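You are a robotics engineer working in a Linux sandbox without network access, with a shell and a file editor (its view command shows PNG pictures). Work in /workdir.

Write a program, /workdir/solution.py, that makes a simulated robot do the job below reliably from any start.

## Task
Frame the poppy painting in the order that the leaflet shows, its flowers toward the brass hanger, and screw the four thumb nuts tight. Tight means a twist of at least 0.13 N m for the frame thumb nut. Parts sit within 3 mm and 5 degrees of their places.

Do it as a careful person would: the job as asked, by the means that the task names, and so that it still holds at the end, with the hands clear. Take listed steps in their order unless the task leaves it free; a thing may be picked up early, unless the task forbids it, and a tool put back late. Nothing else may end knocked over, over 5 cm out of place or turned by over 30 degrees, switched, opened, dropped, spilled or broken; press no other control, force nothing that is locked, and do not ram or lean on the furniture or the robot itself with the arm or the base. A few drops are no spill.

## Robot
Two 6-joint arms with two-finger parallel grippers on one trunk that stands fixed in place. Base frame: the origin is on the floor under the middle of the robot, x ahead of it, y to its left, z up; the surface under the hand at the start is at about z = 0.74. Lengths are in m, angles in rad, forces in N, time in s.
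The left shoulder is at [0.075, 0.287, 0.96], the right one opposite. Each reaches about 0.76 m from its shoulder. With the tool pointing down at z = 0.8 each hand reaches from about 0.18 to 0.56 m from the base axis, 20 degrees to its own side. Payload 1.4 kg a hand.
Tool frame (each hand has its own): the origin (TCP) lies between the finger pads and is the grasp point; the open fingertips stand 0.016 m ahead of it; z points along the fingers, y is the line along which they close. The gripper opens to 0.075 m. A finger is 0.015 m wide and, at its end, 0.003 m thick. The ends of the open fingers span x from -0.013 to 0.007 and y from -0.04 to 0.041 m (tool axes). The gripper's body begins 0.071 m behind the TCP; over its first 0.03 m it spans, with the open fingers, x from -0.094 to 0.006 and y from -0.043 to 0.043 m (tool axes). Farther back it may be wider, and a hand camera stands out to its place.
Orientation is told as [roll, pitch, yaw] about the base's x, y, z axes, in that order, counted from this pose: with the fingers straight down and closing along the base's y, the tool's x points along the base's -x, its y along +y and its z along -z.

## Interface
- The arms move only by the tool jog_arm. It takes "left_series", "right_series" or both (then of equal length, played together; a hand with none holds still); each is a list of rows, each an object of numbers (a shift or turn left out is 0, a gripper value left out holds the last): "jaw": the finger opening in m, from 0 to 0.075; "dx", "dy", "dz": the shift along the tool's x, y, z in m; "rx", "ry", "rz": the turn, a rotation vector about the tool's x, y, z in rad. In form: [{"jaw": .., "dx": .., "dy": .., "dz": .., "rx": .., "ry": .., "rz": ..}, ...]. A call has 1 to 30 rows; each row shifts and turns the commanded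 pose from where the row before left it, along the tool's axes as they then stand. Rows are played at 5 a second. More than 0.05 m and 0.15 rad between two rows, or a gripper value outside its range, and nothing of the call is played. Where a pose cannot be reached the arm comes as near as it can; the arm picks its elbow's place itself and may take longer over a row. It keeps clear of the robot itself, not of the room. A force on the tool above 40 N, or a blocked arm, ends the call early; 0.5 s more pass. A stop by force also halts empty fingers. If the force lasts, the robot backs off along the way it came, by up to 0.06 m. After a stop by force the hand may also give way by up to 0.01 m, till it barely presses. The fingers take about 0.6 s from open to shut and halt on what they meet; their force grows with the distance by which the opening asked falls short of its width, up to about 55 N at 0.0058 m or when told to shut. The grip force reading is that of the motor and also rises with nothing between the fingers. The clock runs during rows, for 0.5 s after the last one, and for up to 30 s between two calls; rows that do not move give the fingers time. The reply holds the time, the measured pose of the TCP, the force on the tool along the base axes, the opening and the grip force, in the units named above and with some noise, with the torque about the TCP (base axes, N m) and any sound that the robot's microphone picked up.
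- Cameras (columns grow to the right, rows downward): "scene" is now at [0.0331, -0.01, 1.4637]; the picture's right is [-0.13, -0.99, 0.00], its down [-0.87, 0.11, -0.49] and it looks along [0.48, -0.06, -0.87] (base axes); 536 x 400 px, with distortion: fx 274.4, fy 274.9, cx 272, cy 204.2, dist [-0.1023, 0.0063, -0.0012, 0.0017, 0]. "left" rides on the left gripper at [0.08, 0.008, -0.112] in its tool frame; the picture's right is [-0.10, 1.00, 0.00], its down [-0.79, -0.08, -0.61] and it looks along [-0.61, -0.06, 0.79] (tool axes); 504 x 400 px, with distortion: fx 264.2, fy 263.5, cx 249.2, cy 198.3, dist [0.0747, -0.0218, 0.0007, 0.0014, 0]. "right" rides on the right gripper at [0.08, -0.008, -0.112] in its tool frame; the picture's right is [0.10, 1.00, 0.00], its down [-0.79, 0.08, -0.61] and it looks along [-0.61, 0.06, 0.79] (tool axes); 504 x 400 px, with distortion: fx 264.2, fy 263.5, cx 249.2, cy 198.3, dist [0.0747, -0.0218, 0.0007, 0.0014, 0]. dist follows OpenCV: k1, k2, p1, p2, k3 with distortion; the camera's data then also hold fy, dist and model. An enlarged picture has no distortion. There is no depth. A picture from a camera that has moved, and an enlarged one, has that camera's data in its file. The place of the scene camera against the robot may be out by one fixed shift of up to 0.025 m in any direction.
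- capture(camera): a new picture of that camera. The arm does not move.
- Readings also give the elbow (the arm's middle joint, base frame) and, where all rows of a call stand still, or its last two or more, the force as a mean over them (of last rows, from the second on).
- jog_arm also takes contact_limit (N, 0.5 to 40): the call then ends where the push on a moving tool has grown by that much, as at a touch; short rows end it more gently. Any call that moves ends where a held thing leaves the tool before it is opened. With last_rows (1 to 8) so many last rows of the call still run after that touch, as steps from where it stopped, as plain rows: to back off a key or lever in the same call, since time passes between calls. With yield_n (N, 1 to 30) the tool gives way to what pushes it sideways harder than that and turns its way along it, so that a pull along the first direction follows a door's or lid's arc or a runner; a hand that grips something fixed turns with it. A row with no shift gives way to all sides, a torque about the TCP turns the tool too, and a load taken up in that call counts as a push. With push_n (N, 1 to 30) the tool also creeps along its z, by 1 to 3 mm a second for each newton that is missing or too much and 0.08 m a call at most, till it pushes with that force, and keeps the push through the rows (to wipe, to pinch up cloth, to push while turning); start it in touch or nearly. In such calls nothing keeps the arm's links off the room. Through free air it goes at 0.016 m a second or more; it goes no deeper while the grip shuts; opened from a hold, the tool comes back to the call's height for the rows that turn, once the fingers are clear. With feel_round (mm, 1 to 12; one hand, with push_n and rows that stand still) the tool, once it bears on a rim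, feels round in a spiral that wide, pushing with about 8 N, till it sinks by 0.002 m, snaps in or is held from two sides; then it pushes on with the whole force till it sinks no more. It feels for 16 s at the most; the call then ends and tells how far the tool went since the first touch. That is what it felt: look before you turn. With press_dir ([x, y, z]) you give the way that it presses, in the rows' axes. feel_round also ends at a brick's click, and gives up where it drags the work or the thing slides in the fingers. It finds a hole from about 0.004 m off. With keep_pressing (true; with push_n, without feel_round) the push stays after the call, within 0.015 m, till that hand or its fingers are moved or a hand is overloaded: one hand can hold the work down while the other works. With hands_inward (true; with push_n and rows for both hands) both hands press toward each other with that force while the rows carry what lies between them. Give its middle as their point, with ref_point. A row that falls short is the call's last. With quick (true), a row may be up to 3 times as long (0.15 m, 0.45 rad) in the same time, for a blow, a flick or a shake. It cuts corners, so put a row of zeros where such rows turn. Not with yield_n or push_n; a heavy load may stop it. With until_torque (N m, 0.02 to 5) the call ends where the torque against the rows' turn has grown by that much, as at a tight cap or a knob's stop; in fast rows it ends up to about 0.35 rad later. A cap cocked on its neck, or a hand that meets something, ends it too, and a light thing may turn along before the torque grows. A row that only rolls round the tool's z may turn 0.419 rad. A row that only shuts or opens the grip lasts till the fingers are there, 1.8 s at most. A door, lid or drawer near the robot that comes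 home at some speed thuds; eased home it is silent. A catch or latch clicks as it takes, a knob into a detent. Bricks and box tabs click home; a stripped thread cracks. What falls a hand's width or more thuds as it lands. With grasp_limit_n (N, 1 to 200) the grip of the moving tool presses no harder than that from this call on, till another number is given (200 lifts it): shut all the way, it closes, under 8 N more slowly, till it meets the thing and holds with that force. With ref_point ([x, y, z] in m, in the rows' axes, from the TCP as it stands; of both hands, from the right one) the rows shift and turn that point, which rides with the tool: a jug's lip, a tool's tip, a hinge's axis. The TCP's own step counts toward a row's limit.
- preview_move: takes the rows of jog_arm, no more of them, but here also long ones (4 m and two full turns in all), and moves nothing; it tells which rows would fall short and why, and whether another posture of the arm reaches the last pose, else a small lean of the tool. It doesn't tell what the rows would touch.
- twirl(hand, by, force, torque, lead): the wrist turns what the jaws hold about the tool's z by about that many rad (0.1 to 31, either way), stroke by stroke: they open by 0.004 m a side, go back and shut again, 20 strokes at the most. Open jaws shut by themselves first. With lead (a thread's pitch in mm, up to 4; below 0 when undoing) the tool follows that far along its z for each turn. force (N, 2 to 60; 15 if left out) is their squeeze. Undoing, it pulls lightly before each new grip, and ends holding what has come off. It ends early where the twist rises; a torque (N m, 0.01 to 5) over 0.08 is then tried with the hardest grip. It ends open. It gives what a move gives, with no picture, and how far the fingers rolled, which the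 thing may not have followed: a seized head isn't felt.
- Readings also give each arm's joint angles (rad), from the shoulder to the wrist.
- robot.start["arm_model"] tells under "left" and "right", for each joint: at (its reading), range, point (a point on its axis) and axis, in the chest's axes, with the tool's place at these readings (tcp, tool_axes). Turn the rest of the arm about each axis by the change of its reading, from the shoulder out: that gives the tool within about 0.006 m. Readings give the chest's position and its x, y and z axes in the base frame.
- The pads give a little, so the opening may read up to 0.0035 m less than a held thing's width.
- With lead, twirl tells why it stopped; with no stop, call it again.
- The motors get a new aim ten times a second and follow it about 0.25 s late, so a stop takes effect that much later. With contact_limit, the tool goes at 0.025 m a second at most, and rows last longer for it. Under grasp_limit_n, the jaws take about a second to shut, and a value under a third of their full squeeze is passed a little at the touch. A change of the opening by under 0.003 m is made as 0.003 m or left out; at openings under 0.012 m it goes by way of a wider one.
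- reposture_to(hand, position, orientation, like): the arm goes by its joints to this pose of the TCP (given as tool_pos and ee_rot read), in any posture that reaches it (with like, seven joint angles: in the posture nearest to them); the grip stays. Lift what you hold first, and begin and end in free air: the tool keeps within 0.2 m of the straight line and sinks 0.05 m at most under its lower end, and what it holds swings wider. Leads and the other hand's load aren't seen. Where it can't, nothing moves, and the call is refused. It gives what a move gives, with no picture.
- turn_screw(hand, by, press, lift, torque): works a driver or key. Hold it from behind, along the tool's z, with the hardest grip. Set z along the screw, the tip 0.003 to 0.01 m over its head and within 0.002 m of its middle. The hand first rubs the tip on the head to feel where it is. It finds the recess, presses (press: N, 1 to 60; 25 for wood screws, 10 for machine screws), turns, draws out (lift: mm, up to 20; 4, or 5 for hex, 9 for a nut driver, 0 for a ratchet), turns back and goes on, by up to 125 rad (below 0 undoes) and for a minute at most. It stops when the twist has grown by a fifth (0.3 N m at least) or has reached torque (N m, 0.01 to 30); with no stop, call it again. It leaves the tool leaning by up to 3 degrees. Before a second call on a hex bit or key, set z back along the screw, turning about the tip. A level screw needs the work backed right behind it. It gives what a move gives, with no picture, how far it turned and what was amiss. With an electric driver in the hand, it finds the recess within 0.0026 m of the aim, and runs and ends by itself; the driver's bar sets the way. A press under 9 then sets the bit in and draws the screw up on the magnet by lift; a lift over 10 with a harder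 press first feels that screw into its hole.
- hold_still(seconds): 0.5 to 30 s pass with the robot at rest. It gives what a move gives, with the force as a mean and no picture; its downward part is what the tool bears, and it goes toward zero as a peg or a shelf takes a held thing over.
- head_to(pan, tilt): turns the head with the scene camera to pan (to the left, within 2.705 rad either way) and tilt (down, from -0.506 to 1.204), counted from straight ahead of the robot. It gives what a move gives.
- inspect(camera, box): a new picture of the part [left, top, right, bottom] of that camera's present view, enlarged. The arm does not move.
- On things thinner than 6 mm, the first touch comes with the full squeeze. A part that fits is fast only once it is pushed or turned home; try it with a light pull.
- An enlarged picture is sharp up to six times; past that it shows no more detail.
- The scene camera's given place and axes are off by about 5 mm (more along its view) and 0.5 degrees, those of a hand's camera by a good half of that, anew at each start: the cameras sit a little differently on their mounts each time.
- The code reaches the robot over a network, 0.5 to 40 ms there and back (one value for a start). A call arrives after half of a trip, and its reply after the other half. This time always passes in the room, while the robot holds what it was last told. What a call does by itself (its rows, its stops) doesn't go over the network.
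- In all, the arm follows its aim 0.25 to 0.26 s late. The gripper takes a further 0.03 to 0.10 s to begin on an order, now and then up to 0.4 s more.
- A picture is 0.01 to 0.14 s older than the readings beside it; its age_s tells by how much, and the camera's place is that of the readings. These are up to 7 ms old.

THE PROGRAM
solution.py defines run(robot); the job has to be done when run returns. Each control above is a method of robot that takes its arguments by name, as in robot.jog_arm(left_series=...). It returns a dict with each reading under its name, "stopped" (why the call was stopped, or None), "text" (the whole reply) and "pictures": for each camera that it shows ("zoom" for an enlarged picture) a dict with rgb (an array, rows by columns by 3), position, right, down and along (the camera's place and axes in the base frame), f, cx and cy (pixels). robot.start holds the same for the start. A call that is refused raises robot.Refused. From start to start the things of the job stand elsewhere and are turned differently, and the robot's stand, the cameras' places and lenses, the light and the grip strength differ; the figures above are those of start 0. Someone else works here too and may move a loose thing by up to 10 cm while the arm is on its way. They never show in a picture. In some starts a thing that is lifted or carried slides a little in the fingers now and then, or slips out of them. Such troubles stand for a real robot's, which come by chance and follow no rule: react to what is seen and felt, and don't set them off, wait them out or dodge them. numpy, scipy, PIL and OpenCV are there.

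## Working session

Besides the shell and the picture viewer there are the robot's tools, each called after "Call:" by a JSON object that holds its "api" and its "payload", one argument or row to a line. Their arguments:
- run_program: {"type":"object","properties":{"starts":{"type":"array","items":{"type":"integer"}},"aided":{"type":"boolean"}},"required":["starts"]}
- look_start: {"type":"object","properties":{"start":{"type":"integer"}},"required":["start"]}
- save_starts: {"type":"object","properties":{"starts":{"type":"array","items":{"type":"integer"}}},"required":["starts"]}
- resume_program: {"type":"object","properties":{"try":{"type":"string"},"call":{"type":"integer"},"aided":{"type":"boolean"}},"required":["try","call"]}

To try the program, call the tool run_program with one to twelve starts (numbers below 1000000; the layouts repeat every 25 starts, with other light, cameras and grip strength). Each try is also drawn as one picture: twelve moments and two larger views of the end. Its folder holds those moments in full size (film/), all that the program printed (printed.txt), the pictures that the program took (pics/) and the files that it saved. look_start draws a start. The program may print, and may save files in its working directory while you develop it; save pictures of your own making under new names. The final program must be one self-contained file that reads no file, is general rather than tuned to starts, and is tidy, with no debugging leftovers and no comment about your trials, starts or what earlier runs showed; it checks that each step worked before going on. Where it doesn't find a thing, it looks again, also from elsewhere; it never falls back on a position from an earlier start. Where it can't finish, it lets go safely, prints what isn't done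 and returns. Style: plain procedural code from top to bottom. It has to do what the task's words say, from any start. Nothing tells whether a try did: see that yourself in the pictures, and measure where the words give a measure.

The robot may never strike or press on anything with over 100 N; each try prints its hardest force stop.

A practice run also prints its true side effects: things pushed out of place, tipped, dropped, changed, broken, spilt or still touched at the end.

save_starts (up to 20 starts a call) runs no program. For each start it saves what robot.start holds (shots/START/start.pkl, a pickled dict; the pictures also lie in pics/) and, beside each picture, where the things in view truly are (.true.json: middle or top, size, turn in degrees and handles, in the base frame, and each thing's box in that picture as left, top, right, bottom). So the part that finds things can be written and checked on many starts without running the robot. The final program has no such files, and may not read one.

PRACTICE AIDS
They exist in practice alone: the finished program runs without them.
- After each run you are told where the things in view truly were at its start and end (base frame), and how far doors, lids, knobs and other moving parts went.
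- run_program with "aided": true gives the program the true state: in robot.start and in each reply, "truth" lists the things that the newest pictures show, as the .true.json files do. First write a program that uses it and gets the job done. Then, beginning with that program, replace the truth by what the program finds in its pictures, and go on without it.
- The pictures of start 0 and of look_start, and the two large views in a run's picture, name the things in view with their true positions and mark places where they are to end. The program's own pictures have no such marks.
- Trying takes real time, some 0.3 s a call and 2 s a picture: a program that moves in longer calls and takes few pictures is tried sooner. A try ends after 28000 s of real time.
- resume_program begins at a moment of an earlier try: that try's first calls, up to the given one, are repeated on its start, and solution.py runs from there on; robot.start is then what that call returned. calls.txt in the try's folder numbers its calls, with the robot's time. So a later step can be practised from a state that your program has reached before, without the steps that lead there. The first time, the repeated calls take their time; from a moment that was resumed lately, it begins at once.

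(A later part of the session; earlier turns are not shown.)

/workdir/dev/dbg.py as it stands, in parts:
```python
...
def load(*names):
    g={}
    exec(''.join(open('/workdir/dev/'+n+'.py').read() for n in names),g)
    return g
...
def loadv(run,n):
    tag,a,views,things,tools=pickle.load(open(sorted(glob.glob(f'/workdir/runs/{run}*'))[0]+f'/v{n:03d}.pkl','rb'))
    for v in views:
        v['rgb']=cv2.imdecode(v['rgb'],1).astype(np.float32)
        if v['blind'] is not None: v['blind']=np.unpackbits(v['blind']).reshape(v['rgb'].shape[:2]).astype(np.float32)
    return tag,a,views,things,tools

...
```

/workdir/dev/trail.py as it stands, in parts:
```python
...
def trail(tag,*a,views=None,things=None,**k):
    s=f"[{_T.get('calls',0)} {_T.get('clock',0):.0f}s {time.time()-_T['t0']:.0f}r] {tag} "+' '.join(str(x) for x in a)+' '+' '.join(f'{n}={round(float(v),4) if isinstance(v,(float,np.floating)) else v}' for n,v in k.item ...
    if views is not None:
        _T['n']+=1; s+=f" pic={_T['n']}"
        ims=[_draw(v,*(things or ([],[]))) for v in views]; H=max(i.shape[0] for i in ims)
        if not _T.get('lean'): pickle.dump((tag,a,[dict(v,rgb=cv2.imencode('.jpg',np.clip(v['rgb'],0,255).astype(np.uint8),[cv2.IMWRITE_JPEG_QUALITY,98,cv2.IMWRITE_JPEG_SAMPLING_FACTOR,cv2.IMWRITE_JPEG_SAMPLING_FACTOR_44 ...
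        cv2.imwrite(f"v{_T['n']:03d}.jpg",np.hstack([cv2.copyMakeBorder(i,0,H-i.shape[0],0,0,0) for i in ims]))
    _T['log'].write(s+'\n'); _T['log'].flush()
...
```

```bash
cd /workdir/runs; cat > /tmp/pin.py <<'E'
import re,glob,sys
rows=[]
for f in sorted(glob.glob('/workdir/runs/0[34]*/trail.txt')):
    L=open(f).read().split('\n')
    for i,l in enumerate(L):
        m=re.search(r'WAY (painting|pane) (\w+) ([-\d.]+) (\d) \[([^\]]*)\] ([\d.]+)',l)
        if m:
            nxt=L[i+1:i+22]; sc=ni=cl=''; st=''
            for n in nxt:
                if 'WAY ' in n: break
                if 'scooped' in n and not sc: sc=n.split('scooped')[1].strip()
                if 'nipped' in n and not ni: ni=' '.join('%.1f'%(float(x)*1000) for x in n.split('nipped')[1].split())
                if 'closed' in n and not cl: cl='%.1f'%(float(n.split('closed')[1])*1000)
                if 'stopped' in n and not cl: st+=' STOP'
            a=[float(x) for x in m[5].split()]
            rows.append((a[0],m[1],f.split('/')[3],m[2],'%.2f'%float(m[3]),m[4],a[1:],'%.2f'%float(m[6]),sc,'nip',ni,'cl',cl,st))
for r in sorted(rows): print(*r)
E
python3 /tmp/pin.py
```

```text
28.0 painting 038_start101 right 0.99 2 [27.0, 18.0, 44.0, 0.46] 0.00 [-1.33 -0.55  2.82  3.71  2.82  2.23] nip 3.4 9.4 cl 2.1 
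28.0 painting 038_start104 left 0.91 0 [14.0, 22.0, 44.0, 0.46] 0.08 [-0.57 -2.14 -0.27 -3.22  1.34 -3.33] nip 7.0 9.4 cl 2.3 
28.0 painting 038_start107 right 0.91 1 [18.0, 18.0, 44.0, 0.46] 0.08 [ 1.07 -1.49 -0.33 -5.47  3.7   4.43] nip 5.7 9.4 cl 2.2 
28.0 painting 038_start112 right 1.02 1 [18.0, 18.0, 44.0, 0.46] 0.00 [ 0.56  0.07 -0.36 -4.    1.11 -1.54] nip 6.7 9.4 cl 2.2 
28.0 painting 040_start101 right 0.99 2 [27.0, 18.0, 44.0, 0.46] 0.00 [-0.99 -1.85  2.79  0.67 -0.83 -0.95] nip 3.4 9.4 cl 2.1 
28.0 painting 040_start104 left 0.91 0 [14.0, 22.0, 44.0, 0.46] 0.08 [-0.12 -1.42  0.03 -0.36  3.63 -2.32] nip 7.4 9.4 cl 2.0 
28.0 painting 040_start107 right 0.91 1 [18.0, 18.0, 44.0, 0.46] 0.08 [ 2.27 -0.92 -1.55 -1.81 -6.47  2.14] nip 4.1 9.4 cl 2.2 
28.0 painting 040_start112 right 1.02 1 [18.0, 18.0, 44.0, 0.46] 0.00 [ 0.08  0.24 -0.17 -4.11  4.38 -1.02] nip 5.5 9.4 cl 2.2 
28.0 painting 040_start114 right 0.90 2 [27.0, 18.0, 44.0, 0.46] 0.08 [-1.35 -0.29  2.04  2.73  1.91  1.18] nip 4.1 9.4 cl 2.0 
28.0 painting 040_start117 right 1.00 2 [27.0, 14.0, 44.0, 0.46] 0.00 [ 1.03 -1.29  2.46  1.24 -3.44  3.78] nip 3.6 9.4 cl 2.0 
28.0 painting 045_start107 right 0.91 1 [18.0, 18.0, 44.0, 0.46] 0.08 [ 1.59 -2.07 -1.53 -3.47  5.8   0.91] nip 4.1 9.4 cl 2.2 
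28.0 painting 045_start126 right 0.99 2 [27.0, 18.0, 44.0, 0.46] 0.00 [ 0.21 -2.36  0.95 -0.44 -9.54 -1.19] nip 5.1 9.4 cl 2.1 
28.0 pane 038_start108 right 1.03 0 [14.0, 18.0, 44.0, 0.46] 0.00 [ 0.63  1.15  1.28  1.02 -4.15 -1.22] nip 7.3 8.4 cl 1.8 
28.0 pane 038_start112 right 0.85 0 [14.0, 14.0, 44.0, 0.46] 0.16 [-1.92  0.88  0.92  7.23  2.77  4.7 ] nip 7.7 8.4 cl 1.8 
28.0 pane 040_start107 left 0.88 0 [22.0, 22.0, 44.0, 0.46] 0.08 [ 0.57 -0.95  2.45 -3.97 -6.14 -2.49] nip 8.4 8.4 cl 1.9 
28.0 pane 040_start112 right 0.85 0 [14.0, 14.0, 44.0, 0.46] 0.16 [-2.03  1.21  0.51  6.06 -0.43  2.12] nip 7.9 8.4 cl 1.8 
28.0 pane 040_start116 right 1.02 0 [14.0, 22.0, 44.0, 0.46] 0.00 [-3.05 -0.89 -1.01 -8.7   0.95  5.93] nip 8.4 8.4 cl 1.7 
28.0 pane 045_start107 left 0.89 0 [27.0, 22.0, 44.0, 0.46] 0.08 [  2.04  -0.05   1.49  -1.26 -12.25   0.87] nip 5.7 8.4 cl 1.6 
28.0 pane 045_start116 right 1.02 0 [14.0, 22.0, 44.0, 0.46] 0.00 [-2.27  0.92 -0.37 -7.3   0.63  7.58] nip 6.4 8.4 cl 1.7 
33.0 painting 038_start108 right 0.98 2 [22.0, 14.0, 44.0, 0.46] 0.00 [ 0.35 -0.1   0.54 -4.07 -6.32 -2.02] nip 5.7 10.8 cl 2.1 
33.0 painting 038_start109 right 0.95 2 [22.0, 27.0, 44.0, 0.46] 0.00 [  1.     0.05  -0.23 -10.21  -0.47  -0.11] nip 7.9 10.8 cl 2.2 
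33.0 painting 040_start115 left 0.92 1 [14.0, 22.0, 44.0, 0.46] 0.08 [  0.24  -1.77   1.47  -8.17   0.08 -12.4 ] nip 7.2 10.8 cl 2.2 
33.0 painting 040_start116 right 0.88 2 [33.0, 14.0, 44.0, 0.46] 0.08 [ 0.22 -0.4   1.41 -4.64 -7.59  1.2 ] nip 6.2 10.8 cl 2.2 
33.0 painting 040_start118 right 0.94 1 [27.0, 27.0, 44.0, 0.46] 0.00 [-0.8   0.39  2.05  2.06  0.49  3.6 ] nip 6.0 10.8 cl 2.1 
33.0 painting 045_start116 right 0.88 2 [33.0, 14.0, 44.0, 0.46] 0.08 [-1.77  1.52  0.04  2.79 -2.82  7.29] nip 7.0 10.8 cl 2.2 
33.0 pane 032_start2 right 1.03 0 [14.0, 14.0, 44.0, 0.46] 0.00 [-1.62  2.01  1.05 -2.64 -3.82 -5.49] nip 6.8 9.8 cl 1.9 
33.0 pane 038_start103 left 0.81 0 [27.0, 18.0, 44.0, 0.46] 0.16 [  0.61  -0.56   1.66   1.76 -12.2   -3.19] nip 7.2 9.8 cl 1.6 
33.0 pane 038_start106 right 0.93 0 [14.0, 18.0, 44.0, 0.46] 0.08 [ 0.39  0.42 -0.05 -0.02  4.83  2.69] nip 6.3 9.8 cl 1.6 
33.0 pane 038_start109 right 0.50 0 [14.0, 22.0, 44.0, 0.74] 0.32 [ 0.36  0.39  0.23  4.05  1.55 -1.13] nip 10.1 9.8 cl 1.7 
33.0 pane 038_start110 right 1.01 0 [14.0, 18.0, 44.0, 0.46] 0.00 [ 1.4   0.24  2.16  5.52 -7.5  -5.74] nip 0.2 9.8 cl 0.2 
33.0 pane 038_start110 right 1.01 0 [14.0, 18.0, 44.0, 0.46] 0.00 [-0.59 -0.35 -0.42 -4.42  7.96  2.23] nip 7.2 9.8 cl 1.8 
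33.0 pane 040_start106 right 0.93 0 [14.0, 18.0, 44.0, 0.46] 0.08 [-1.3   0.24 -0.74 -2.49  5.55  6.49] nip 7.2 9.8 cl 1.6 
33.0 pane 040_start113 right 1.00 0 [14.0, 22.0, 44.0, 0.46] 0.00 [-0.38  3.02  2.46  1.77 -9.82 -1.88] nip 9.4 9.8 cl 1.8 
33.0 pane 040_start114 right 0.98 0 [14.0, 27.0, 44.0, 0.46] 0.00 [-1.32  1.24 -1.7  -0.57 -3.84  2.54] nip 8.8 9.8 cl 1.7 
33.0 pane 045_start122 right 0.89 0 [14.0, 22.0, 44.0, 0.46] 0.08 [ 0.14  1.61  1.31 -3.79 -3.65  5.43] nip 9.8 9.8 cl 1.7 
33.0 pane 045_start123 right 0.22 0 [14.0, 18.0, 38.0, 0.46] 0.26 [ 0.82  1.29  2.22  5.1  -2.43 -0.63] nip 5.8 9.8 cl 1.9 
33.0 pane 045_start127 right 1.02 0 [14.0, 14.0, 44.0, 0.46] 0.00 [  1.56   1.89   0.59   1.92 -11.11  -4.78] nip 9.6 9.8 cl 1.8 
33.0 pane 045_start128 left 0.81 0 [27.0, 18.0, 44.0, 0.46] 0.16 [-1.    0.52  1.37  1.55 -7.02  1.39] nip 9.7 9.8 cl 1.8 
38.0 painting 032_start2 right 0.95 1 [27.0, 18.0, 44.0, 0.46] 0.00 [ 1.02 -0.4   0.75 -2.57 10.4  -8.23] nip 10.9 12.4 cl 2.2 
38.0 painting 032_start21 right 0.97 2 [22.0, 18.0, 44.0, 0.46] 0.00 [ 2.06 -1.25  1.78  0.23  0.11 -5.  ] nip 6.3 12.4 cl 2.1 
38.0 painting 032_start24 right 0.92 1 [33.0, 22.0, 44.0, 0.46] 0.00 [ 1.44  1.59 -0.54  1.53  0.25  3.34] nip 10.0 12.4 cl 2.2 
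38.0 painting 038_start100 left 0.79 0 [18.0, 14.0, 38.0, 0.46] 0.18 [ 1.1  -5.85 -5.12  3.79  9.93  7.15] nip 10.8 12.4 cl 2.2 
38.0 painting 038_start103 right 0.96 2 [18.0, 22.0, 44.0, 0.46] 0.00 [-0.5  -0.19 -1.22 -5.92  3.19 -2.73] nip 7.6 12.4 cl 2.2 
38.0 painting 038_start110 right 0.77 2 [27.0, 14.0, 44.0, 0.46] 0.16 [  0.5   -1.15   2.4  -10.04 -12.13   3.18] nip 11.1 12.4 cl 2.2 
38.0 painting 038_start111 right 0.94 1 [27.0, 22.0, 44.0, 0.46] 0.00 [ 1.66  0.75  1.21  0.93  4.23 -3.74] nip 6.7 12.4 cl 2.2 
38.0 painting 040_start113 right 0.93 1 [33.0, 18.0, 44.0, 0.46] 0.00 [-0.58  0.39 -1.62  1.19  9.46 -2.18] nip 5.9 12.4 cl 2.2 
38.0 painting 045_start121 right 0.95 2 [22.0, 18.0, 44.0, 0.46] 0.00 [ 1.57 -0.02  2.4  -4.26 -6.59  2.36] nip 11.0 12.4 cl 2.2 
38.0 painting 045_start122 right 0.97 1 [22.0, 18.0, 44.0, 0.46] 0.00 [ 2.63 -1.32  0.06  6.69  7.4   8.51] nip 12.0 12.4 cl 2.2 
38.0 painting 045_start124 right 0.92 1 [33.0, 22.0, 44.0, 0.46] 0.00 [-0.37  0.17 -0.14 -2.98  6.5   2.04] nip 12.2 12.4 cl 2.3 
38.0 painting 045_start125 left 0.79 0 [18.0, 14.0, 38.0, 0.46] 0.18 [-0.74 -5.14 -3.79  6.7   7.96 17.87] nip 9.6 12.4 cl 2.3 
38.0 painting 045_start127 right 0.95 1 [27.0, 18.0, 44.0, 0.46] 0.00 [-0.55 -0.25 -1.64 -5.55  8.35  1.77] nip 7.9 12.4 cl 2.2 
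38.0 painting 045_start128 right 0.97 2 [18.0, 22.0, 44.0, 0.46] 0.00 [ -0.87   3.75  -1.31 -11.48  11.58  -0.56] nip 8.1 12.4 cl 2.2 
38.0 pane 032_start24 right 0.98 0 [14.0, 22.0, 44.0, 0.46] 0.00 [ 1.09  0.91  0.93  5.99 -7.44  0.98] nip 9.4 11.4 cl 1.7 
38.0 pane 038_start101 right 0.18 0 [18.0, 14.0, 44.0, 0.46] 0.08 [ -1.05  16.02 -36.3  -19.05   6.87   2.94] nip 0.0 11.4 cl 0.0  STOP STOP STOP STOP STOP STOP
38.0 pane 038_start101 right 0.59 0 [18.0, 14.0, 44.0, 0.46] 0.18 [-8.46  3.42 -3.51  2.77  8.99 21.26] nip 6.7 11.4 cl 1.5 
38.0 pane 038_start104 right 0.90 0 [14.0, 14.0, 44.0, 0.46] 0.08 [-0.74  2.78 -1.37 -3.4   0.69  7.1 ] nip 9.4 11.4 cl 1.6 
38.0 pane 038_start105 right 0.98 0 [14.0, 14.0, 44.0, 0.46] 0.00 [-0.75  1.34 -0.61 -2.99 -4.31  2.62] nip 11.6 11.4 cl 1.8 
38.0 pane 040_start105 right 0.98 0 [14.0, 14.0, 44.0, 0.46] 0.00 [-0.43 -0.27 -0.2   1.67 -2.58  3.92] nip 10.6 11.4 cl 1.8 
38.0 pane 040_start115 right 0.90 0 [14.0, 14.0, 44.0, 0.46] 0.08 [-2.18  1.41  0.43  2.04  6.67  3.11] nip 11.3 11.4 cl 1.7 
38.0 pane 040_start117 right 0.98 0 [14.0, 14.0, 44.0, 0.46] 0.00 [-6.42 -0.56 -2.24 -8.17  7.89  3.47] nip 4.6 11.4 cl 1.9 
38.0 pane 045_start119 left 0.90 0 [22.0, 14.0, 44.0, 0.46] 0.08 [ 0.69 -0.7   1.   -7.7  -6.94  1.49] nip 7.5 11.4 cl 1.5 
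38.0 pane 045_start124 right 0.88 0 [14.0, 22.0, 44.0, 0.46] 0.10 [-0.43  2.12  2.25 -0.54 -4.96  0.29] nip 8.0 11.4 cl 1.7 
38.0 pane 045_start125 right 0.98 0 [14.0, 22.0, 44.0, 0.46] 0.00 [-1.55  1.07  0.21 -5.77  3.61  2.61] nip 6.4 11.4 cl 1.7 
38.0 pane 045_start126 right 0.69 0 [18.0, 14.0, 44.0, 0.46] 0.28 [ -9.73   7.32  -9.55 -29.35  17.11  15.48] nip 0.0 11.4 cl 0.0 
44.0 painting 038_start105 right 0.93 1 [27.0, 18.0, 38.0, 0.46] 0.00 [ 2.02  1.87 -0.71 -0.7   1.26 -7.46] nip 10.0 14.6 cl 2.2 
44.0 painting 038_start106 right 0.93 1 [22.0, 22.0, 44.0, 0.46] 0.00 [ 2.1   1.19 -0.39 -4.78  0.34 -1.39] nip 6.7 14.6 cl 2.1 
44.0 painting 040_start105 right 0.93 1 [27.0, 18.0, 38.0, 0.46] 0.00 [ 1.94  1.45 -1.22 -0.3   1.65 -8.63] nip 11.2 14.6 cl 2.0 
44.0 painting 040_start106 right 0.93 1 [22.0, 22.0, 44.0, 0.46] 0.00 [ 0.42  3.07 -1.44 -5.76  7.91  0.8 ] nip 6.6 14.6 cl 2.1 
44.0 painting 040_start113 right 0.91 1 [33.0, 18.0, 44.0, 0.46] 0.00 [-0.35  2.8  -0.39 -4.79  1.67 10.43] nip 0.0 14.6 cl 0.0 
44.0 painting 045_start119 right 0.73 1 [27.0, 22.0, 44.0, 0.46] 0.16 [  4.39  -0.4    0.38 -13.09   6.41  -9.21] nip 14.3 14.6 cl 2.0 
44.0 painting 045_start120 right 0.95 1 [18.0, 22.0, 44.0, 0.46] 0.00 [ 3.5   1.77 -0.22  8.38  2.47 -5.51] nip 11.6 14.6 cl 2.0 
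44.0 painting 045_start123 right -0.08 0 [33.0, 18.0, 50.0, 0.46] 0.44 [-1.06 -2.09  2.09 -1.71 -0.88 -1.81] nip 13.1 14.6 cl 1.9 
44.0 pane 038_start111 right 0.98 0 [14.0, 14.0, 44.0, 0.46] 0.00 [-0.44  3.56  2.44  2.9  -5.25 -2.39] nip 13.3 13.6 cl 1.9  STOP
44.0 pane 040_start101 right 0.46 0 [22.0, 14.0, 44.0, 0.46] 0.28 [-3.63  0.89 -0.8   4.68 10.33 15.83] nip 4.6 13.6 cl 1.5 
44.0 pane 040_start118 right 0.68 0 [18.0, 18.0, 44.0, 0.46] 0.24 [ 0.36  1.52  1.48 11.96 -3.69  1.6 ] nip 16.2 13.6 cl 1.5 
44.0 pane 045_start120 left 0.83 3 [33.0, 18.0, 44.0, 0.46] 0.08 [-0.37  0.72  0.08  0.11  4.13 -2.41] nip 11.6 13.6 cl 1.7  STOP
44.0 pane 045_start126 right 0.40 0 [18.0, 14.0, 44.0, 0.46] 0.18 [-2.06  0.85  2.39  4.61 -1.19  7.23] nip 6.9 13.6 cl 1.8 
50.0 painting 038_start106 right 0.83 1 [22.0, 22.0, 44.0, 0.46] 0.08 [ 0.98  1.39 -0.28 -0.44 -2.37  1.34] nip 15.3 17.3 cl 0.0  STOP
50.0 painting 040_start106 right 0.83 1 [22.0, 22.0, 44.0, 0.46] 0.08 [ 0.24 -0.04 -0.14 -1.3   1.32  7.31] nip 15.1 17.3 cl 0.0  STOP
50.0 pane 032_start21 right 0.80 0 [14.0, 22.0, 44.0, 0.46] 0.08 [-0.18  0.36 -0.16 -3.64  1.29  0.19] nip 14.9 16.3 cl 1.7 
50.0 pane 045_start121 right 0.83 0 [14.0, 22.0, 44.0, 0.46] 0.08 [-0.18  1.36  0.79 -4.86 -1.53  2.87] nip 0.0 16.3 cl 0.0  STOP
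```

```bash
cd /workdir/dev; cat dbg.py | head -40; cat ed.py; cat show.py; ls ../runs/045_start121/ | head -30; du -sh ../runs; df -h /workdir | tail -1
```

```text
import json,sys,glob,pickle
import numpy as np, cv2
from util import loadpic,grid
np.set_printoptions(precision=4,suppress=True,linewidth=180)
def load(*names):
    g={}
    exec(''.join(open('/workdir/dev/'+n+'.py').read() for n in names),g)
    return g
def draw(g,view,things,others=[],s=1.0):
    im=cv2.resize(np.clip(view['rgb'],0,255).astype(np.uint8)[:,:,::-1].copy(),None,fx=s,fy=s,interpolation=cv2.INTER_CUBIC)
    X,n,step=g['outline'](view,things,others)
    if len(X):
        f,st,us=g['find_edges'](view,X,n,step,3)
        for uv,a,b,c in zip(g['project'](view,X),f,st,us):
            col=(255,0,255) if not c else (0,255,0) if b>0.2 and abs(a)<0.9 else (0,0,255)
            cv2.circle(im,tuple(np.round(((uv+0.5)*s-0.5)*16).astype(int).tolist()),16,col,-1,cv2.LINE_AA,4)
    return im

def loadv(run,n):
    tag,a,views,things,tools=pickle.load(open(sorted(glob.glob(f'/workdir/runs/{run}*'))[0]+f'/v{n:03d}.pkl','rb'))
    for v in views:
        v['rgb']=cv2.imdecode(v['rgb'],1).astype(np.float32)
        if v['blind'] is not None: v['blind']=np.unpackbits(v['blind']).reshape(v['rgb'].shape[:2]).astype(np.float32)
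    return tag,a,views,things,tools

def tile(ims,cols,f='/tmp/a.png'):
    W_=max(i.shape[1] for i in ims); H=max(i.shape[0] for i in ims)
    ims=[cv2.copyMakeBorder(i,0,H-i.shape[0],0,W_-i.shape[1],0) for i in ims]
    while len(ims)%cols: ims.append(ims[0]*0)
    cv2.imwrite(f,np.vstack([np.hstack(ims[i:i+cols]) for i in range(0,len(ims),cols)]))
def sub(f,a,b,n=1):
    f='/workdir/dev/'+f
    s=open(f).read(); assert s.count(a)>=1,(f,a); assert n!=1 or s.count(a)==1,(f,a,s.count(a)); open(f,'w').write(s.replace(a,b))
import sys,cv2,numpy as np
# show.py run cols scale n n n ...
run=sys.argv[1]; cols=int(sys.argv[2]); s=float(sys.argv[3])
import glob
d=sorted(glob.glob(f'/workdir/runs/{run}*'))[0]
ims=[]
for n in sys.argv[4:]:
    for k in (range(int(n.split('-')[0]),int(n.split('-')[-1])+1)):
        im=cv2.imread(f'{d}/v{k:03d}.jpg')
        if im is None: continue
        im=cv2.resize(im,None,fx=s,fy=s,interpolation=cv2.INTER_AREA); cv2.putText(im,str(k),(4,16),0,0.55,(255,255,255),2); ims.append(im)
W=max(i.shape[1] for i in ims); H=max(i.shape[0] for i in ims)
ims=[cv2.copyMakeBorder(i,0,H-i.shape[0],0,W-i.shape[1],0) for i in ims]
while len(ims)%cols: ims.append(ims[0]*0)
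cv2.imwrite('/tmp/a.png',np.vstack([np.hstack(ims[i:i+cols]) for i in range(0,len(ims),cols)]))
calls.txt
film
film.png
mark_cream.pkl
mark_cream_laid.pkl
mark_cream_over.pkl
mark_gilt.pkl
mark_gilt_laid.pkl
mark_gilt_over.pkl
mark_painting.pkl
mark_painting_laid.pkl
mark_painting_over.pkl
mark_placed.pkl
mark_ready.pkl
mark_red.pkl
mark_red_laid.pkl
mark_red_over.pkl
mark_setback0.pkl
mark_setback1.pkl
mark_setback2.pkl
mark_setback3.pkl
mark_setback4.pkl
pics
printed.txt
solution.py
trail.txt
v001.jpg
v001.pkl
v002.jpg
v002.pkl
16G	../runs
/dev/vda        252G   18G   64G  22% /
```

```bash
cd /workdir/runs; sed -n 262,500p 045_start123/trail.txt | grep -v "locate\|spot \|nut at\|refit\|travel" | cut -c1-250
```

```text
[192 375s 533r] over pane [  4.91  -1.4    1.63   5.7  -12.13  -4.19] 
[195 379s 538r] over pane [-4.37  2.25  1.77  3.97  1.6   3.32] 
[198 382s 543r] over pane [ 3.57 -2.01 -0.68 -3.44  2.13 -2.39] 
[201 386s 547r] over pane [-4.23  2.07  0.58  1.27  0.44  1.11] 
[204 389s 552r] over pane [ 1.33 -0.5   0.19 -0.79 -2.14  2.06] 
[204 389s 552r] over pane [ 1.33 -0.5   0.19 -0.79 -2.14  2.06] 
[204 389s 552r] MARK pane_over call 204 
[207 397s 562r] TRUE pane [0.426, 0.158, 0.786] yaw -120.0 tilt 17 [0.763, 0.809] in back [ 9.8  5.  46. ] back (array([425., 147.]), 60.0) 
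[211 404s 569r] MARK pane_laid call 211 
[218 414s 585r] TRUE pane [0.43, 0.161, 0.765] yaw -117.0 tilt 0 [0.763, 0.766] in back [14.4  3.  25. ] back (array([425., 147.]), 60.0) 
[218 414s 585r] SEAT pane over [ 3.28 -2.69 -5.43  0.58] high [3.53 3.51 3.57 3.59] [0.5, 0.5, 0.5, 0.49, 0.49, 0.5, 0.49, 0.49, 0.49, 0.49] share=0.4978 count=342 pic=162
[218 414s 586r] NUDGE pane right 0 0.011773965864758023 1.14 
[235 445s 622r] TRUE pane [0.43, 0.161, 0.765] yaw -117.0 tilt 0 [0.763, 0.766] in back [14.4  3.  25. ] back (array([425., 147.]), 60.0) 
[235 445s 622r] SEAT pane over [ 3.91 -2.65 -6.07  0.54] high [3.54 3.51 3.57 3.6 ] [0.51, 0.5, 0.5, 0.51, 0.51, 0.5, 0.51, 0.5, 0.5, 0.5] share=0.5075 count=341 pic=180
[235 445s 623r] NUDGE pane right 0 0.012444006099376455 1.14 
[252 477s 659r] TRUE pane [0.43, 0.161, 0.765] yaw -117.0 tilt 0 [0.763, 0.766] in back [14.4  3.  25. ] back (array([425., 147.]), 60.0) 
[252 477s 659r] SEAT pane over [ 3.91 -2.65 -6.07  0.54] high [3.57 3.49 3.52 3.59] [0.5, 0.5, 0.5, 0.49, 0.49, 0.5, 0.49, 0.49, 0.5, 0.5] share=0.4993 count=334 pic=198
[252 477s 660r] NUDGE pane right 0 0.012417022734091395 1.14 
[269 508s 692r] TRUE pane [0.43, 0.161, 0.765] yaw -117.0 tilt 0 [0.763, 0.766] in back [14.4  3.  25. ] back (array([425., 147.]), 60.0) 
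[269 508s 693r] SEAT pane over [ 3.79 -2.61 -5.95  0.5 ] high [3.55 3.5  3.55 3.61] [0.51, 0.51, 0.51, 0.51, 0.51, 0.51, 0.51, 0.51, 0.51, 0.51] share=0.5149 count=345 pic=214
[269 508s 693r] NUDGE pane right 0 0.012300567608326065 1.14 
[286 538s 722r] TRUE pane [0.43, 0.161, 0.765] yaw -117.0 tilt 0 [0.763, 0.766] in back [14.4  3.  25. ] back (array([425., 147.]), 60.0) 
[286 538s 722r] SEAT pane over [ 3.7  -2.64 -5.86  0.53] high [3.51 3.47 3.54 3.58] [0.51, 0.51, 0.51, 0.51, 0.51, 0.51, 0.51, 0.5, 0.5, 0.51] share=0.5126 count=346 pic=232
[286 538s 722r] NUDGE pane right 0 0.01220833993595703 1.14 
[303 569s 756r] TRUE pane [0.43, 0.161, 0.765] yaw -117.0 tilt 0 [0.763, 0.766] in back [14.4  3.  25. ] back (array([425., 147.]), 60.0) 
[303 569s 756r] SEAT pane over [ 4.05 -2.65 -6.21  0.54] high [3.58 3.53 3.56 3.62] [0.5, 0.5, 0.5, 0.5, 0.5, 0.5, 0.5, 0.5, 0.5, 0.5] share=0.503 count=337 pic=250
[303 569s 756r] SETBACK the pane does not lie flat 
[303 569s 756r] MARK setback0 call 303 
[315 581s 787r] FALLEN pane [0.67, 0.55, 0.41, 0.37, 0.33, 0.33, 0.27, 0.23, 0.22] [0.52, 0.89, 0.93, 0.56, 0.9, 0.91] 
[315 581s 787r] fallen at [427.49 167.91 759.86] 63.051904556015316 0.4374758660352682 
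[316 581s 788r] TRUE pane [0.43, 0.161, 0.765] yaw -117.0 tilt 0 [0.763, 0.766] in back [14.4  3.  25. ] back (array([425., 147.]), 60.0) 
[320 581s 794r] SURVEY []  pic=262
[320 581s 795r] NUDGE pane left 2 0.023847553260215197 0.94 
[328 620s 818r] SETBACK no hand can bring the pane to the back 
[328 620s 818r] MARK setback1 call 328 
[340 630s 852r] FALLEN pane [0.65, 0.42, 0.41, 0.35, 0.35, 0.33, 0.29, 0.23, 0.22] [0.9, 0.82, 0.62, 0.6, 0.92, 0.68] 
[340 630s 852r] fallen at [417.9  153.83 761.29] 60.07093264012909 1.2209863660769096 
[341 630s 852r] TRUE pane [0.422, 0.148, 0.763] yaw -120.0 tilt 2 [0.76, 0.766] in back [-0.8  3.4 23. ] back (array([425., 147.]), 60.0) 
[345 630s 862r] SURVEY []  pic=281
[352 659s 875r] TRUE pane [0.422, 0.148, 0.763] yaw -120.0 tilt 2 [0.76, 0.766] in back [-0.8  3.4 23. ] back (array([425., 147.]), 60.0) 
[352 659s 875r] SEAT pane over [-0.32 -4.03 -1.68  2.02] high [2.07 0.98 1.44 2.53] [0.53, 0.52, 0.53, 0.51, 0.52, 0.53, 0.51, 0.51, 0.52, 0.5] share=0.5314 count=275 pic=292
[352 659s 875r] NUDGE pane left 3 0.008025532932484727 1.14 
```

```bash
cd /workdir/dev; python3 show.py 045_start123 1 1.0 162; sed -n 228,296p ../runs/045_start123/trail.txt | cut -c1-200
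```

```text
[160 311s 439r] over gilt [ -1.33   0.06  -0.01   1.   -18.33   8.4 ] 
[160 311s 439r] over gilt [ -1.33   0.06  -0.01   1.   -18.33   8.4 ] 
[160 311s 439r] MARK gilt_over call 160 
[163 322s 464r] TRUE gilt [0.425, 0.148, 0.762] yaw -120.0 tilt 1 [0.759, 0.765] in back [ 0.7  0.8 22. ] back (array([425., 147.]), 60.0) 
[165 325s 469r] MARK gilt_laid call 165 
[165 325s 469r] travel left [409.21 189.37 860.  ] lift=0.0 room=0.002 margin=0.4927
[167 328s 472r] locate left share=0.6465 count=268 off=[-1.79  2.29  0.92  8.03 12.82  4.11] pic=117
[167 328s 474r] refit back [ 0.04 -0.32  0.    0.   -0.    1.45] share=0.6794 count=144 pic=118
[167 328s 474r] locate left share=0.6667 count=141 off=[-0.09  0.16 -0.4  -2.25 -0.8   0.13] pic=119
[167 328s 475r] refit back [ 0.08 -1.52  0.   -0.   -0.   -2.39] share=0.6681 count=159 pic=120
[167 328s 476r] locate left share=0.6624 count=159 off=[ 0.07  0.11 -0.48 -1.73  0.16 -0.22] pic=121
[168 328s 478r] locate left share=0.627 count=202 off=[-0.69  0.78 -0.47 -3.05 -5.01 -1.53] pic=122
[168 328s 478r] travel left [390.01 140.99 830.  ] lift=0.0 room=0.002 margin=0.5964
[170 335s 482r] locate left share=0.7434 count=339 off=[-3.24  1.98  0.34  7.48  2.86  3.07] pic=123
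[170 335s 484r] refit back [ 0.04 -0.21 -0.    0.    0.    0.24] share=0.79 count=175 pic=124
[170 335s 485r] locate left share=0.8211 count=182 off=[-0.41  0.2  -0.3  -2.6  -4.72  0.1 ] pic=125
[171 335s 486r] locate left share=0.8215 count=244 off=[-0.85  0.37 -0.72 -4.3  -4.34 -0.23] pic=126
[172 335s 493r] TRUE gilt [0.425, 0.148, 0.758] yaw -120.0 tilt 0 [0.757, 0.76] in back [ 0.7  0.8 18. ] back (array([425., 147.]), 60.0) 
[172 335s 493r] SEAT gilt over [-1.79 -1.53 -0.21 -0.47] high [-0.28 -0.2  -0.26 -0.33] [0.73, 0.73, 0.66, 0.76, 0.68, 0.72, 0.65, 0.68, 0.67, 0.69] share=0.7612 count=479 pic=127
[172 335s 493r] MARK gilt call 172 
[172 335s 493r] WAY pane right 0.22332310612635736 0 [33.   14.   18.   38.    0.46] 0.26 
[172 335s 493r] travel left [ 210.  350. 1000.] lift=0.0 room=0.002 margin=0.2198
[173 341s 496r] travel right [249.64 318.16 805.04] lift=0.0 room=0.002 margin=0.2675
[176 352s 503r] locate right share=0.6199 count=106 off=[ 3.51 -0.03  0.01 -3.15  5.65 -1.13] pic=128
[176 352s 504r] refit pane [ 0.06  0.08 -0.    0.    0.   -3.72] share=0.614 count=105 pic=129
[176 352s 504r] locate right share=0.6082 count=104 off=[ 0.11 -0.04  0.14 -0.57 -0.23  0.53] pic=130
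[176 352s 504r] refit pane [ 1.06  0.08 -0.    0.   -0.   -1.34] share=0.6257 count=107 pic=131
[176 352s 504r] locate right share=0.6048 count=101 off=[ 0.24 -0.23  0.34 -1.04  1.17  0.09] pic=132
[178 355s 506r] locate right share=0.5787 count=114 off=[ 0.02 -0.01 -0.28 -0.27 -2.73  0.8 ] pic=133
[181 358s 508r] locate right share=0.5215 count=112 off=[ 0.35  0.14  0.38  1.24 -1.29  1.69] pic=134
[181 358s 508r] scooped [ 0.82  1.29  2.22  5.1  -2.43 -0.63] 
[183 362s 512r] nipped 0.0058 0.009792891118370128 
[185 366s 518r] closed 0.0019 
[186 368s 520r] travel right [395.24  83.91 861.44] lift=0.0 room=0.002 margin=0.4439
[188 371s 525r] locate right share=0.7156 count=151 off=[-4.79  5.   -0.16 -9.33  2.55 11.12] pic=135
[188 371s 525r] refit back [ 0.04 -0.01 -0.   -0.    0.   -0.93] share=0.7391 count=119 pic=136
[188 371s 525r] locate right share=0.7267 count=117 off=[-0.17 -0.1  -0.3   3.25 -0.57 -0.21] pic=137
[188 371s 526r] refit back [-0.7   0.57  0.    0.    0.   -6.87] share=0.7222 count=117 pic=138
[188 371s 526r] locate right share=0.7329 count=118 off=[-0.    0.13  0.08 -1.36 -0.9   0.66] pic=139
[189 371s 528r] refit pane [ 8.69 -3.2  -1.86 -3.14  9.48 -0.71] share=0.8095 count=238 pic=140
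[191 375s 532r] locate right share=0.5956 count=84 off=[ 0.02  0.04  0.81  2.59  0.55 -1.33] pic=141
[192 375s 533r] refit pane [-4.31  2.47  0.12 -2.55  1.92  2.7 ] share=0.8497 count=243 pic=142
[192 375s 533r] over pane [  4.91  -1.4    1.63   5.7  -12.13  -4.19] 
[194 379s 537r] locate right share=0.7364 count=95 off=[-0.02 -0.22  0.31  0.09  0.14 -0.07] pic=143
[195 379s 538r] refit pane [ 4.66 -2.25 -0.64 -1.36 -0.5  -0.8 ] share=0.7447 count=210 pic=144
[195 379s 538r] over pane [-4.37  2.25  1.77  3.97  1.6   3.32] 
[197 382s 542r] locate right share=0.7054 count=92 off=[ 0.21  0.09 -0.39  0.04  1.14 -0.59] pic=145
[198 382s 543r] refit pane [-5.03  2.43  0.54  0.61  0.99  1.67] share=0.8392 count=240 pic=146
[198 382s 543r] over pane [ 3.57 -2.01 -0.68 -3.44  2.13 -2.39] 
[200 386s 547r] locate right share=0.7209 count=93 off=[ 0.02  0.35  0.04  0.71 -0.28 -0.46] pic=147
[201 386s 547r] refit pane [ 5.45 -2.69 -0.56 -0.18 -2.62 -1.07] share=0.7517 count=215 pic=148
[201 386s 547r] over pane [-4.23  2.07  0.58  1.27  0.44  1.11] 
[203 389s 551r] locate right share=0.6842 count=92 off=[-0.22 -0.34  0.06 -0.37  0.65  1.37] pic=149
[204 389s 552r] refit pane [-3.06  1.55  0.31  0.38  1.26 -0.95] share=0.8182 count=234 pic=150
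[204 389s 552r] over pane [ 1.33 -0.5   0.19 -0.79 -2.14  2.06] 
[204 389s 552r] over pane [ 1.33 -0.5   0.19 -0.79 -2.14  2.06] 
[204 389s 552r] MARK pane_over call 204 
[207 397s 562r] TRUE pane [0.426, 0.158, 0.786] yaw -120.0 tilt 17 [0.763, 0.809] in back [ 9.8  5.  46. ] back (array([425., 147.]), 60.0) 
[211 404s 569r] MARK pane_laid call 211 
[211 404s 569r] travel right [424.48 101.88 830.  ] lift=0.0 room=0.002 margin=0.3045
[213 408s 572r] locate right share=0.3713 count=177 off=[-2.26  7.34  0.53 -7.22 -1.16 10.12] pic=151
[213 408s 573r] locate right share=0.3577 count=172 off=[-1.01  4.94  1.58 -7.33 -0.29 -0.45] pic=152
[213 408s 573r] refit back [ 2.75 -6.71  0.    0.   -0.   -9.78] share=0.75 count=169 pic=153
[213 408s 573r] locate right share=0.75 count=169 off=[ 0.06 -0.01 -0.02  0.01  0.65  0.06] pic=154
[214 408s 575r] locate right share=0.6687 count=222 off=[-0.06  0.11 -0.11 -0.95 -1.23 -0.65] pic=155
[214 408s 575r] travel right [356.33 154.47 830.  ] lift=0.0 room=0.002 margin=0.3309
[216 414s 578r] locate right share=0.5199 count=262 off=[-0.91  1.8  -1.81 -3.98 -3.29 -1.33] pic=156
[216 414s 579r] refit back [ 0.35  0.21 -0.   -0.   -0.   -5.48] share=0.6957 count=160 pic=157
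[216 414s 579r] locate right share=0.6797 count=157 off=[ 0.06 -0.19  0.5   2.18  3.19  0.01] pic=158
```

View /tmp/a.png

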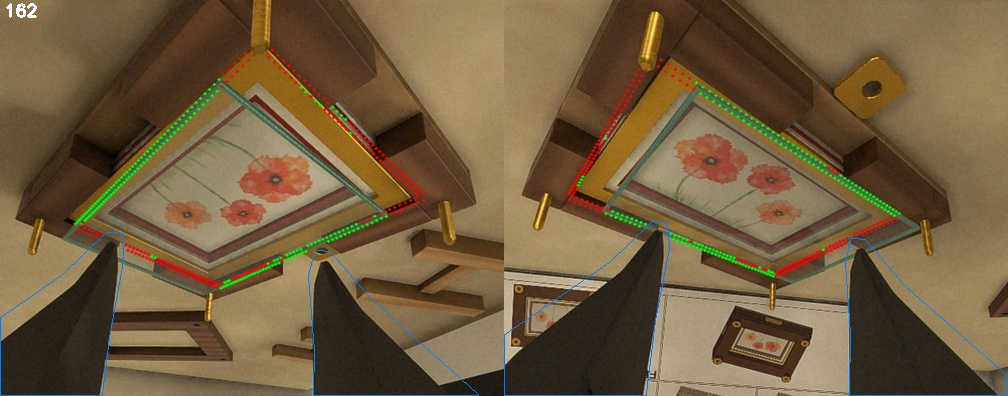

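```bash
cd /workdir/dev; python3 show.py 045_start123 2 1.3 140 142 144 150
```

```text
(no output)
```

View /tmp/a.png

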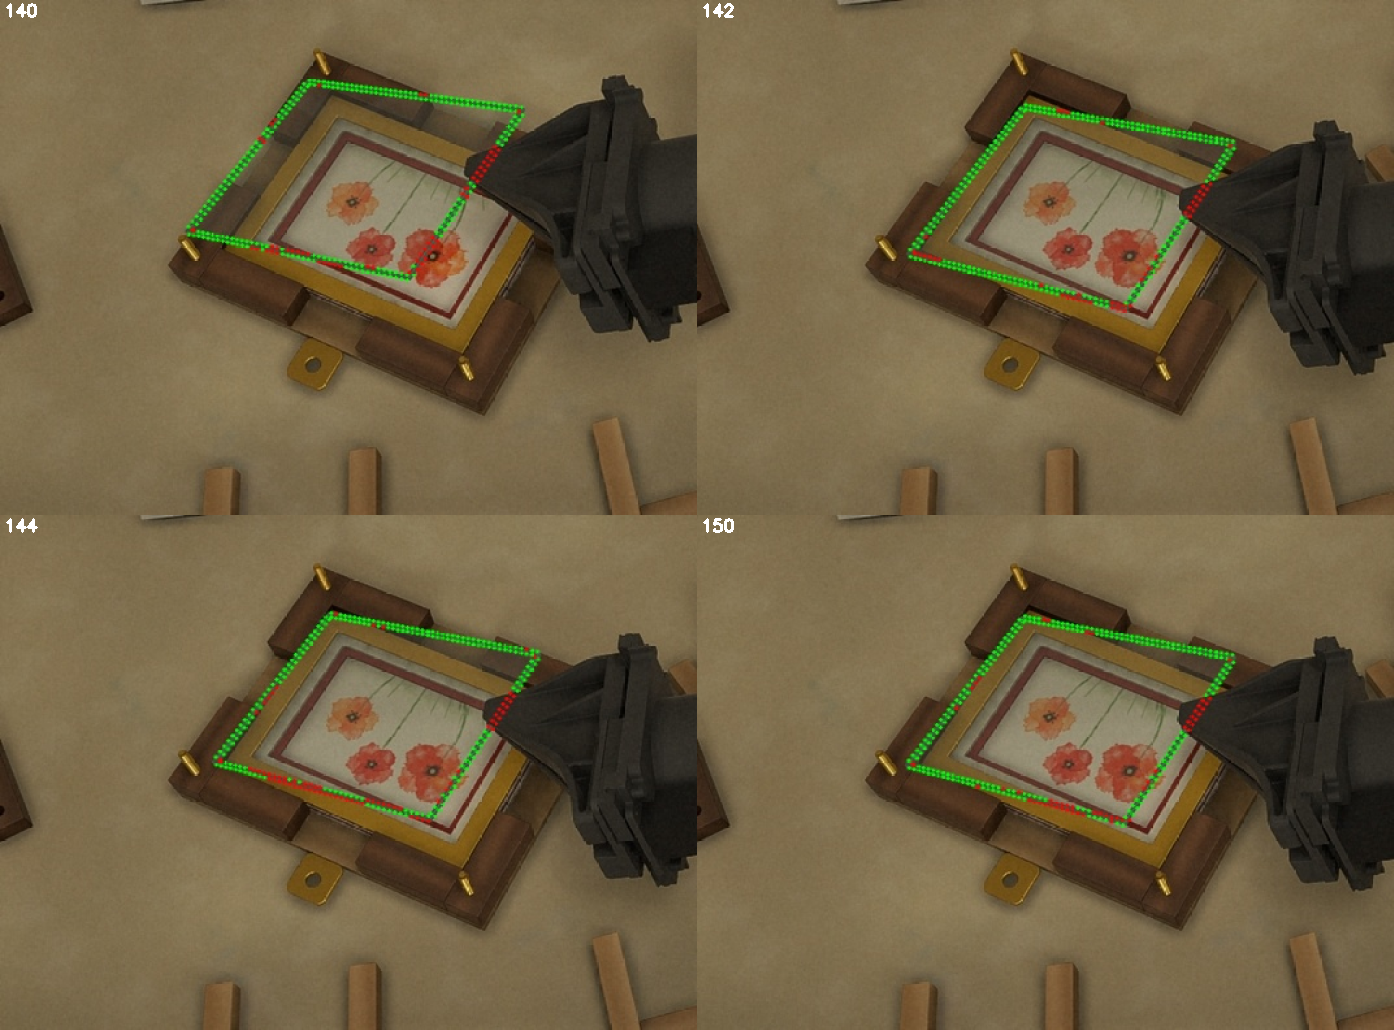

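```bash
cd /workdir/dev; cat > t50.py <<'E'
from dbg import *
import re
g=load('geo','kin','vis','ctl','plan','act','find','shove','lay','nut')
g['trail']=lambda *a,**k:None
W=g['W']
for run in sys.argv[1:]:
  for d in sorted(glob.glob(f'/workdir/runs/{run}*')):
    L=open(d+'/trail.txt').read().split('\n'); out=[]
    for i,l in enumerate(L):
        m=re.search(r'refit (pane|painting) \[.*pic=(\d+)',l)
        if not m: continue
        tag,a,views,things,tools=loadv(d.split('/')[-1],int(m[2]))
        v=views[0]
        if v['src'][1]!='scene' or len(views)>1 or not ('over' in L[i+1] or 'locate' in L[i+1]) or 'spot' in L[i-1]: continue
        back=[t for t in things[1] if t['kind']=='back']
        if not back: continue
        W.parts={'back':back[0],'x':things[0][0]}
        f0=g['fit_part']('back',back[0]['T'],[v],[0.003,0.003,0,0,0,0.01],(3,2))
        T=g['seek']('back',v,back[0]['T'],[(0.016,0.002)]*2+[(0,1)]*3+[(0.04,0.02)],3)
        f=g['fit_part']('back',T,[v],[0.003,0.003,0,0,0,0.01],(8,5,3,2))
        e=g['gap'](back[0]['T'],f.T)*1000
        out.append('%s%s %.2f/%.2f (%.1f %.1f %.0f)'%(m[1][:4],m[2],f0.share,f.share,e[0],e[1],e[5]))
    print(d.split('/')[-1],' | '.join(out),flush=True)
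E
python3 t50.py 045
```

```text
045_start107 pain46 0.62/0.62 (-0.0 -0.0 -0) | pain48 0.79/0.79 (-0.0 0.0 -0) | pane139 0.47/0.48 (0.0 0.0 0) | pane141 0.53/0.53 (-0.0 -0.0 0) | pane143 0.50/0.50 (0.0 0.0 0)
045_start116 pain45 0.77/0.77 (-0.0 -0.0 -0) | pain47 0.76/0.77 (-0.0 -0.0 0) | pain49 0.77/0.77 (-0.0 0.0 0) | pane135 0.86/0.86 (-0.0 0.0 -0) | pane137 0.79/0.79 (-0.0 -0.0 0) | pane139 0.77/0.77 (-0.0 -0.0 0)
045_start119 pain45 0.75/0.75 (0.0 0.0 0) | pain47 0.73/0.72 (-0.0 -0.0 0) | pain49 0.70/0.70 (0.0 -0.0 -0) | pane131 0.44/0.43 (-0.0 0.1 -1) | pane133 0.59/0.59 (0.0 -0.0 0) | pane135 0.58/0.58 (0.0 -0.0 0)
045_start120 pain29 0.39/0.39 (-0.1 -0.0 1) | pain31 0.65/0.65 (0.0 0.0 0) | pain33 0.63/0.63 (-0.0 -0.0 0) | pane138 0.51/0.51 (-0.0 0.0 0) | pane140 0.44/0.44 (0.0 0.1 -0)
045_start121 pain29 0.72/0.73 (-0.0 0.0 -0) | pain31 0.73/0.73 (0.0 -0.0 -0)
045_start122 pain29 0.41/0.41 (0.0 -0.0 -0) | pain31 0.41/0.41 (0.0 -0.0 0) | pane133 0.84/0.84 (-0.0 0.0 0) | pane135 0.77/0.77 (-0.0 0.0 -0) | pane137 0.77/0.77 (-0.0 0.0 -0)
045_start123 pain48 0.69/0.69 (0.0 -0.0 -0) | pain50 0.65/0.66 (-0.0 0.0 -1) | pane140 0.19/0.59 (7.4 -4.1 -2) | pane142 0.66/0.67 (2.8 -1.5 0) | pane144 0.20/0.67 (7.3 -4.0 -1) | pane146 0.65/0.66 (2.4 -1.3 -0) | pane148 0.20/0.67 (7.5 -4.2 -0) | pane150 0.29/0.68 (4.6 -2.5 -1)
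045_start124 pain29 0.52/0.52 (-0.0 -0.0 1) | pain31 0.50/0.50 (-0.0 -0.0 0) | pane151 0.84/0.84 (-0.0 0.0 -0) | pane153 0.76/0.76 (-0.0 -0.0 -0) | pane155 0.76/0.76 (-0.0 -0.0 -0)
045_start125 pain29 0.79/0.79 (-0.1 0.0 1) | pain31 0.74/0.75 (-0.0 -0.0 0) | pane154 0.80/0.80 (0.0 -0.0 -0) | pane156 0.78/0.78 (-0.0 0.0 -0) | pane158 0.76/0.76 (0.0 -0.0 -0) | pane160 0.79/0.79 (0.0 0.0 -0) | pane162 0.76/0.77 (0.0 0.0 -0)
045_start126 pain29 0.63/0.63 (0.0 -0.0 0) | pain31 0.71/0.71 (-0.0 -0.0 -0) | pane139 0.67/0.67 (-0.0 -0.0 -0) | pane141 0.77/0.77 (0.0 -0.0 -0) | pane143 0.78/0.78 (-0.0 0.0 0)
045_start127 pain61 0.18/0.16 (2.5 -2.8 36) | pain63 0.39/0.39 (0.0 -0.0 -0) | pane158 0.72/0.72 (-0.0 0.0 -0) | pane160 0.74/0.74 (0.0 0.0 -0) | pane162 0.75/0.75 (0.0 0.0 0)
045_start128 pain29 0.54/0.54 (-0.0 0.0 0) | pain31 0.63/0.63 (-0.0 0.0 -0) | pane160 0.31/0.31 (0.2 -0.6 7) | pane162 0.37/0.37 (0.0 0.0 -0)
```

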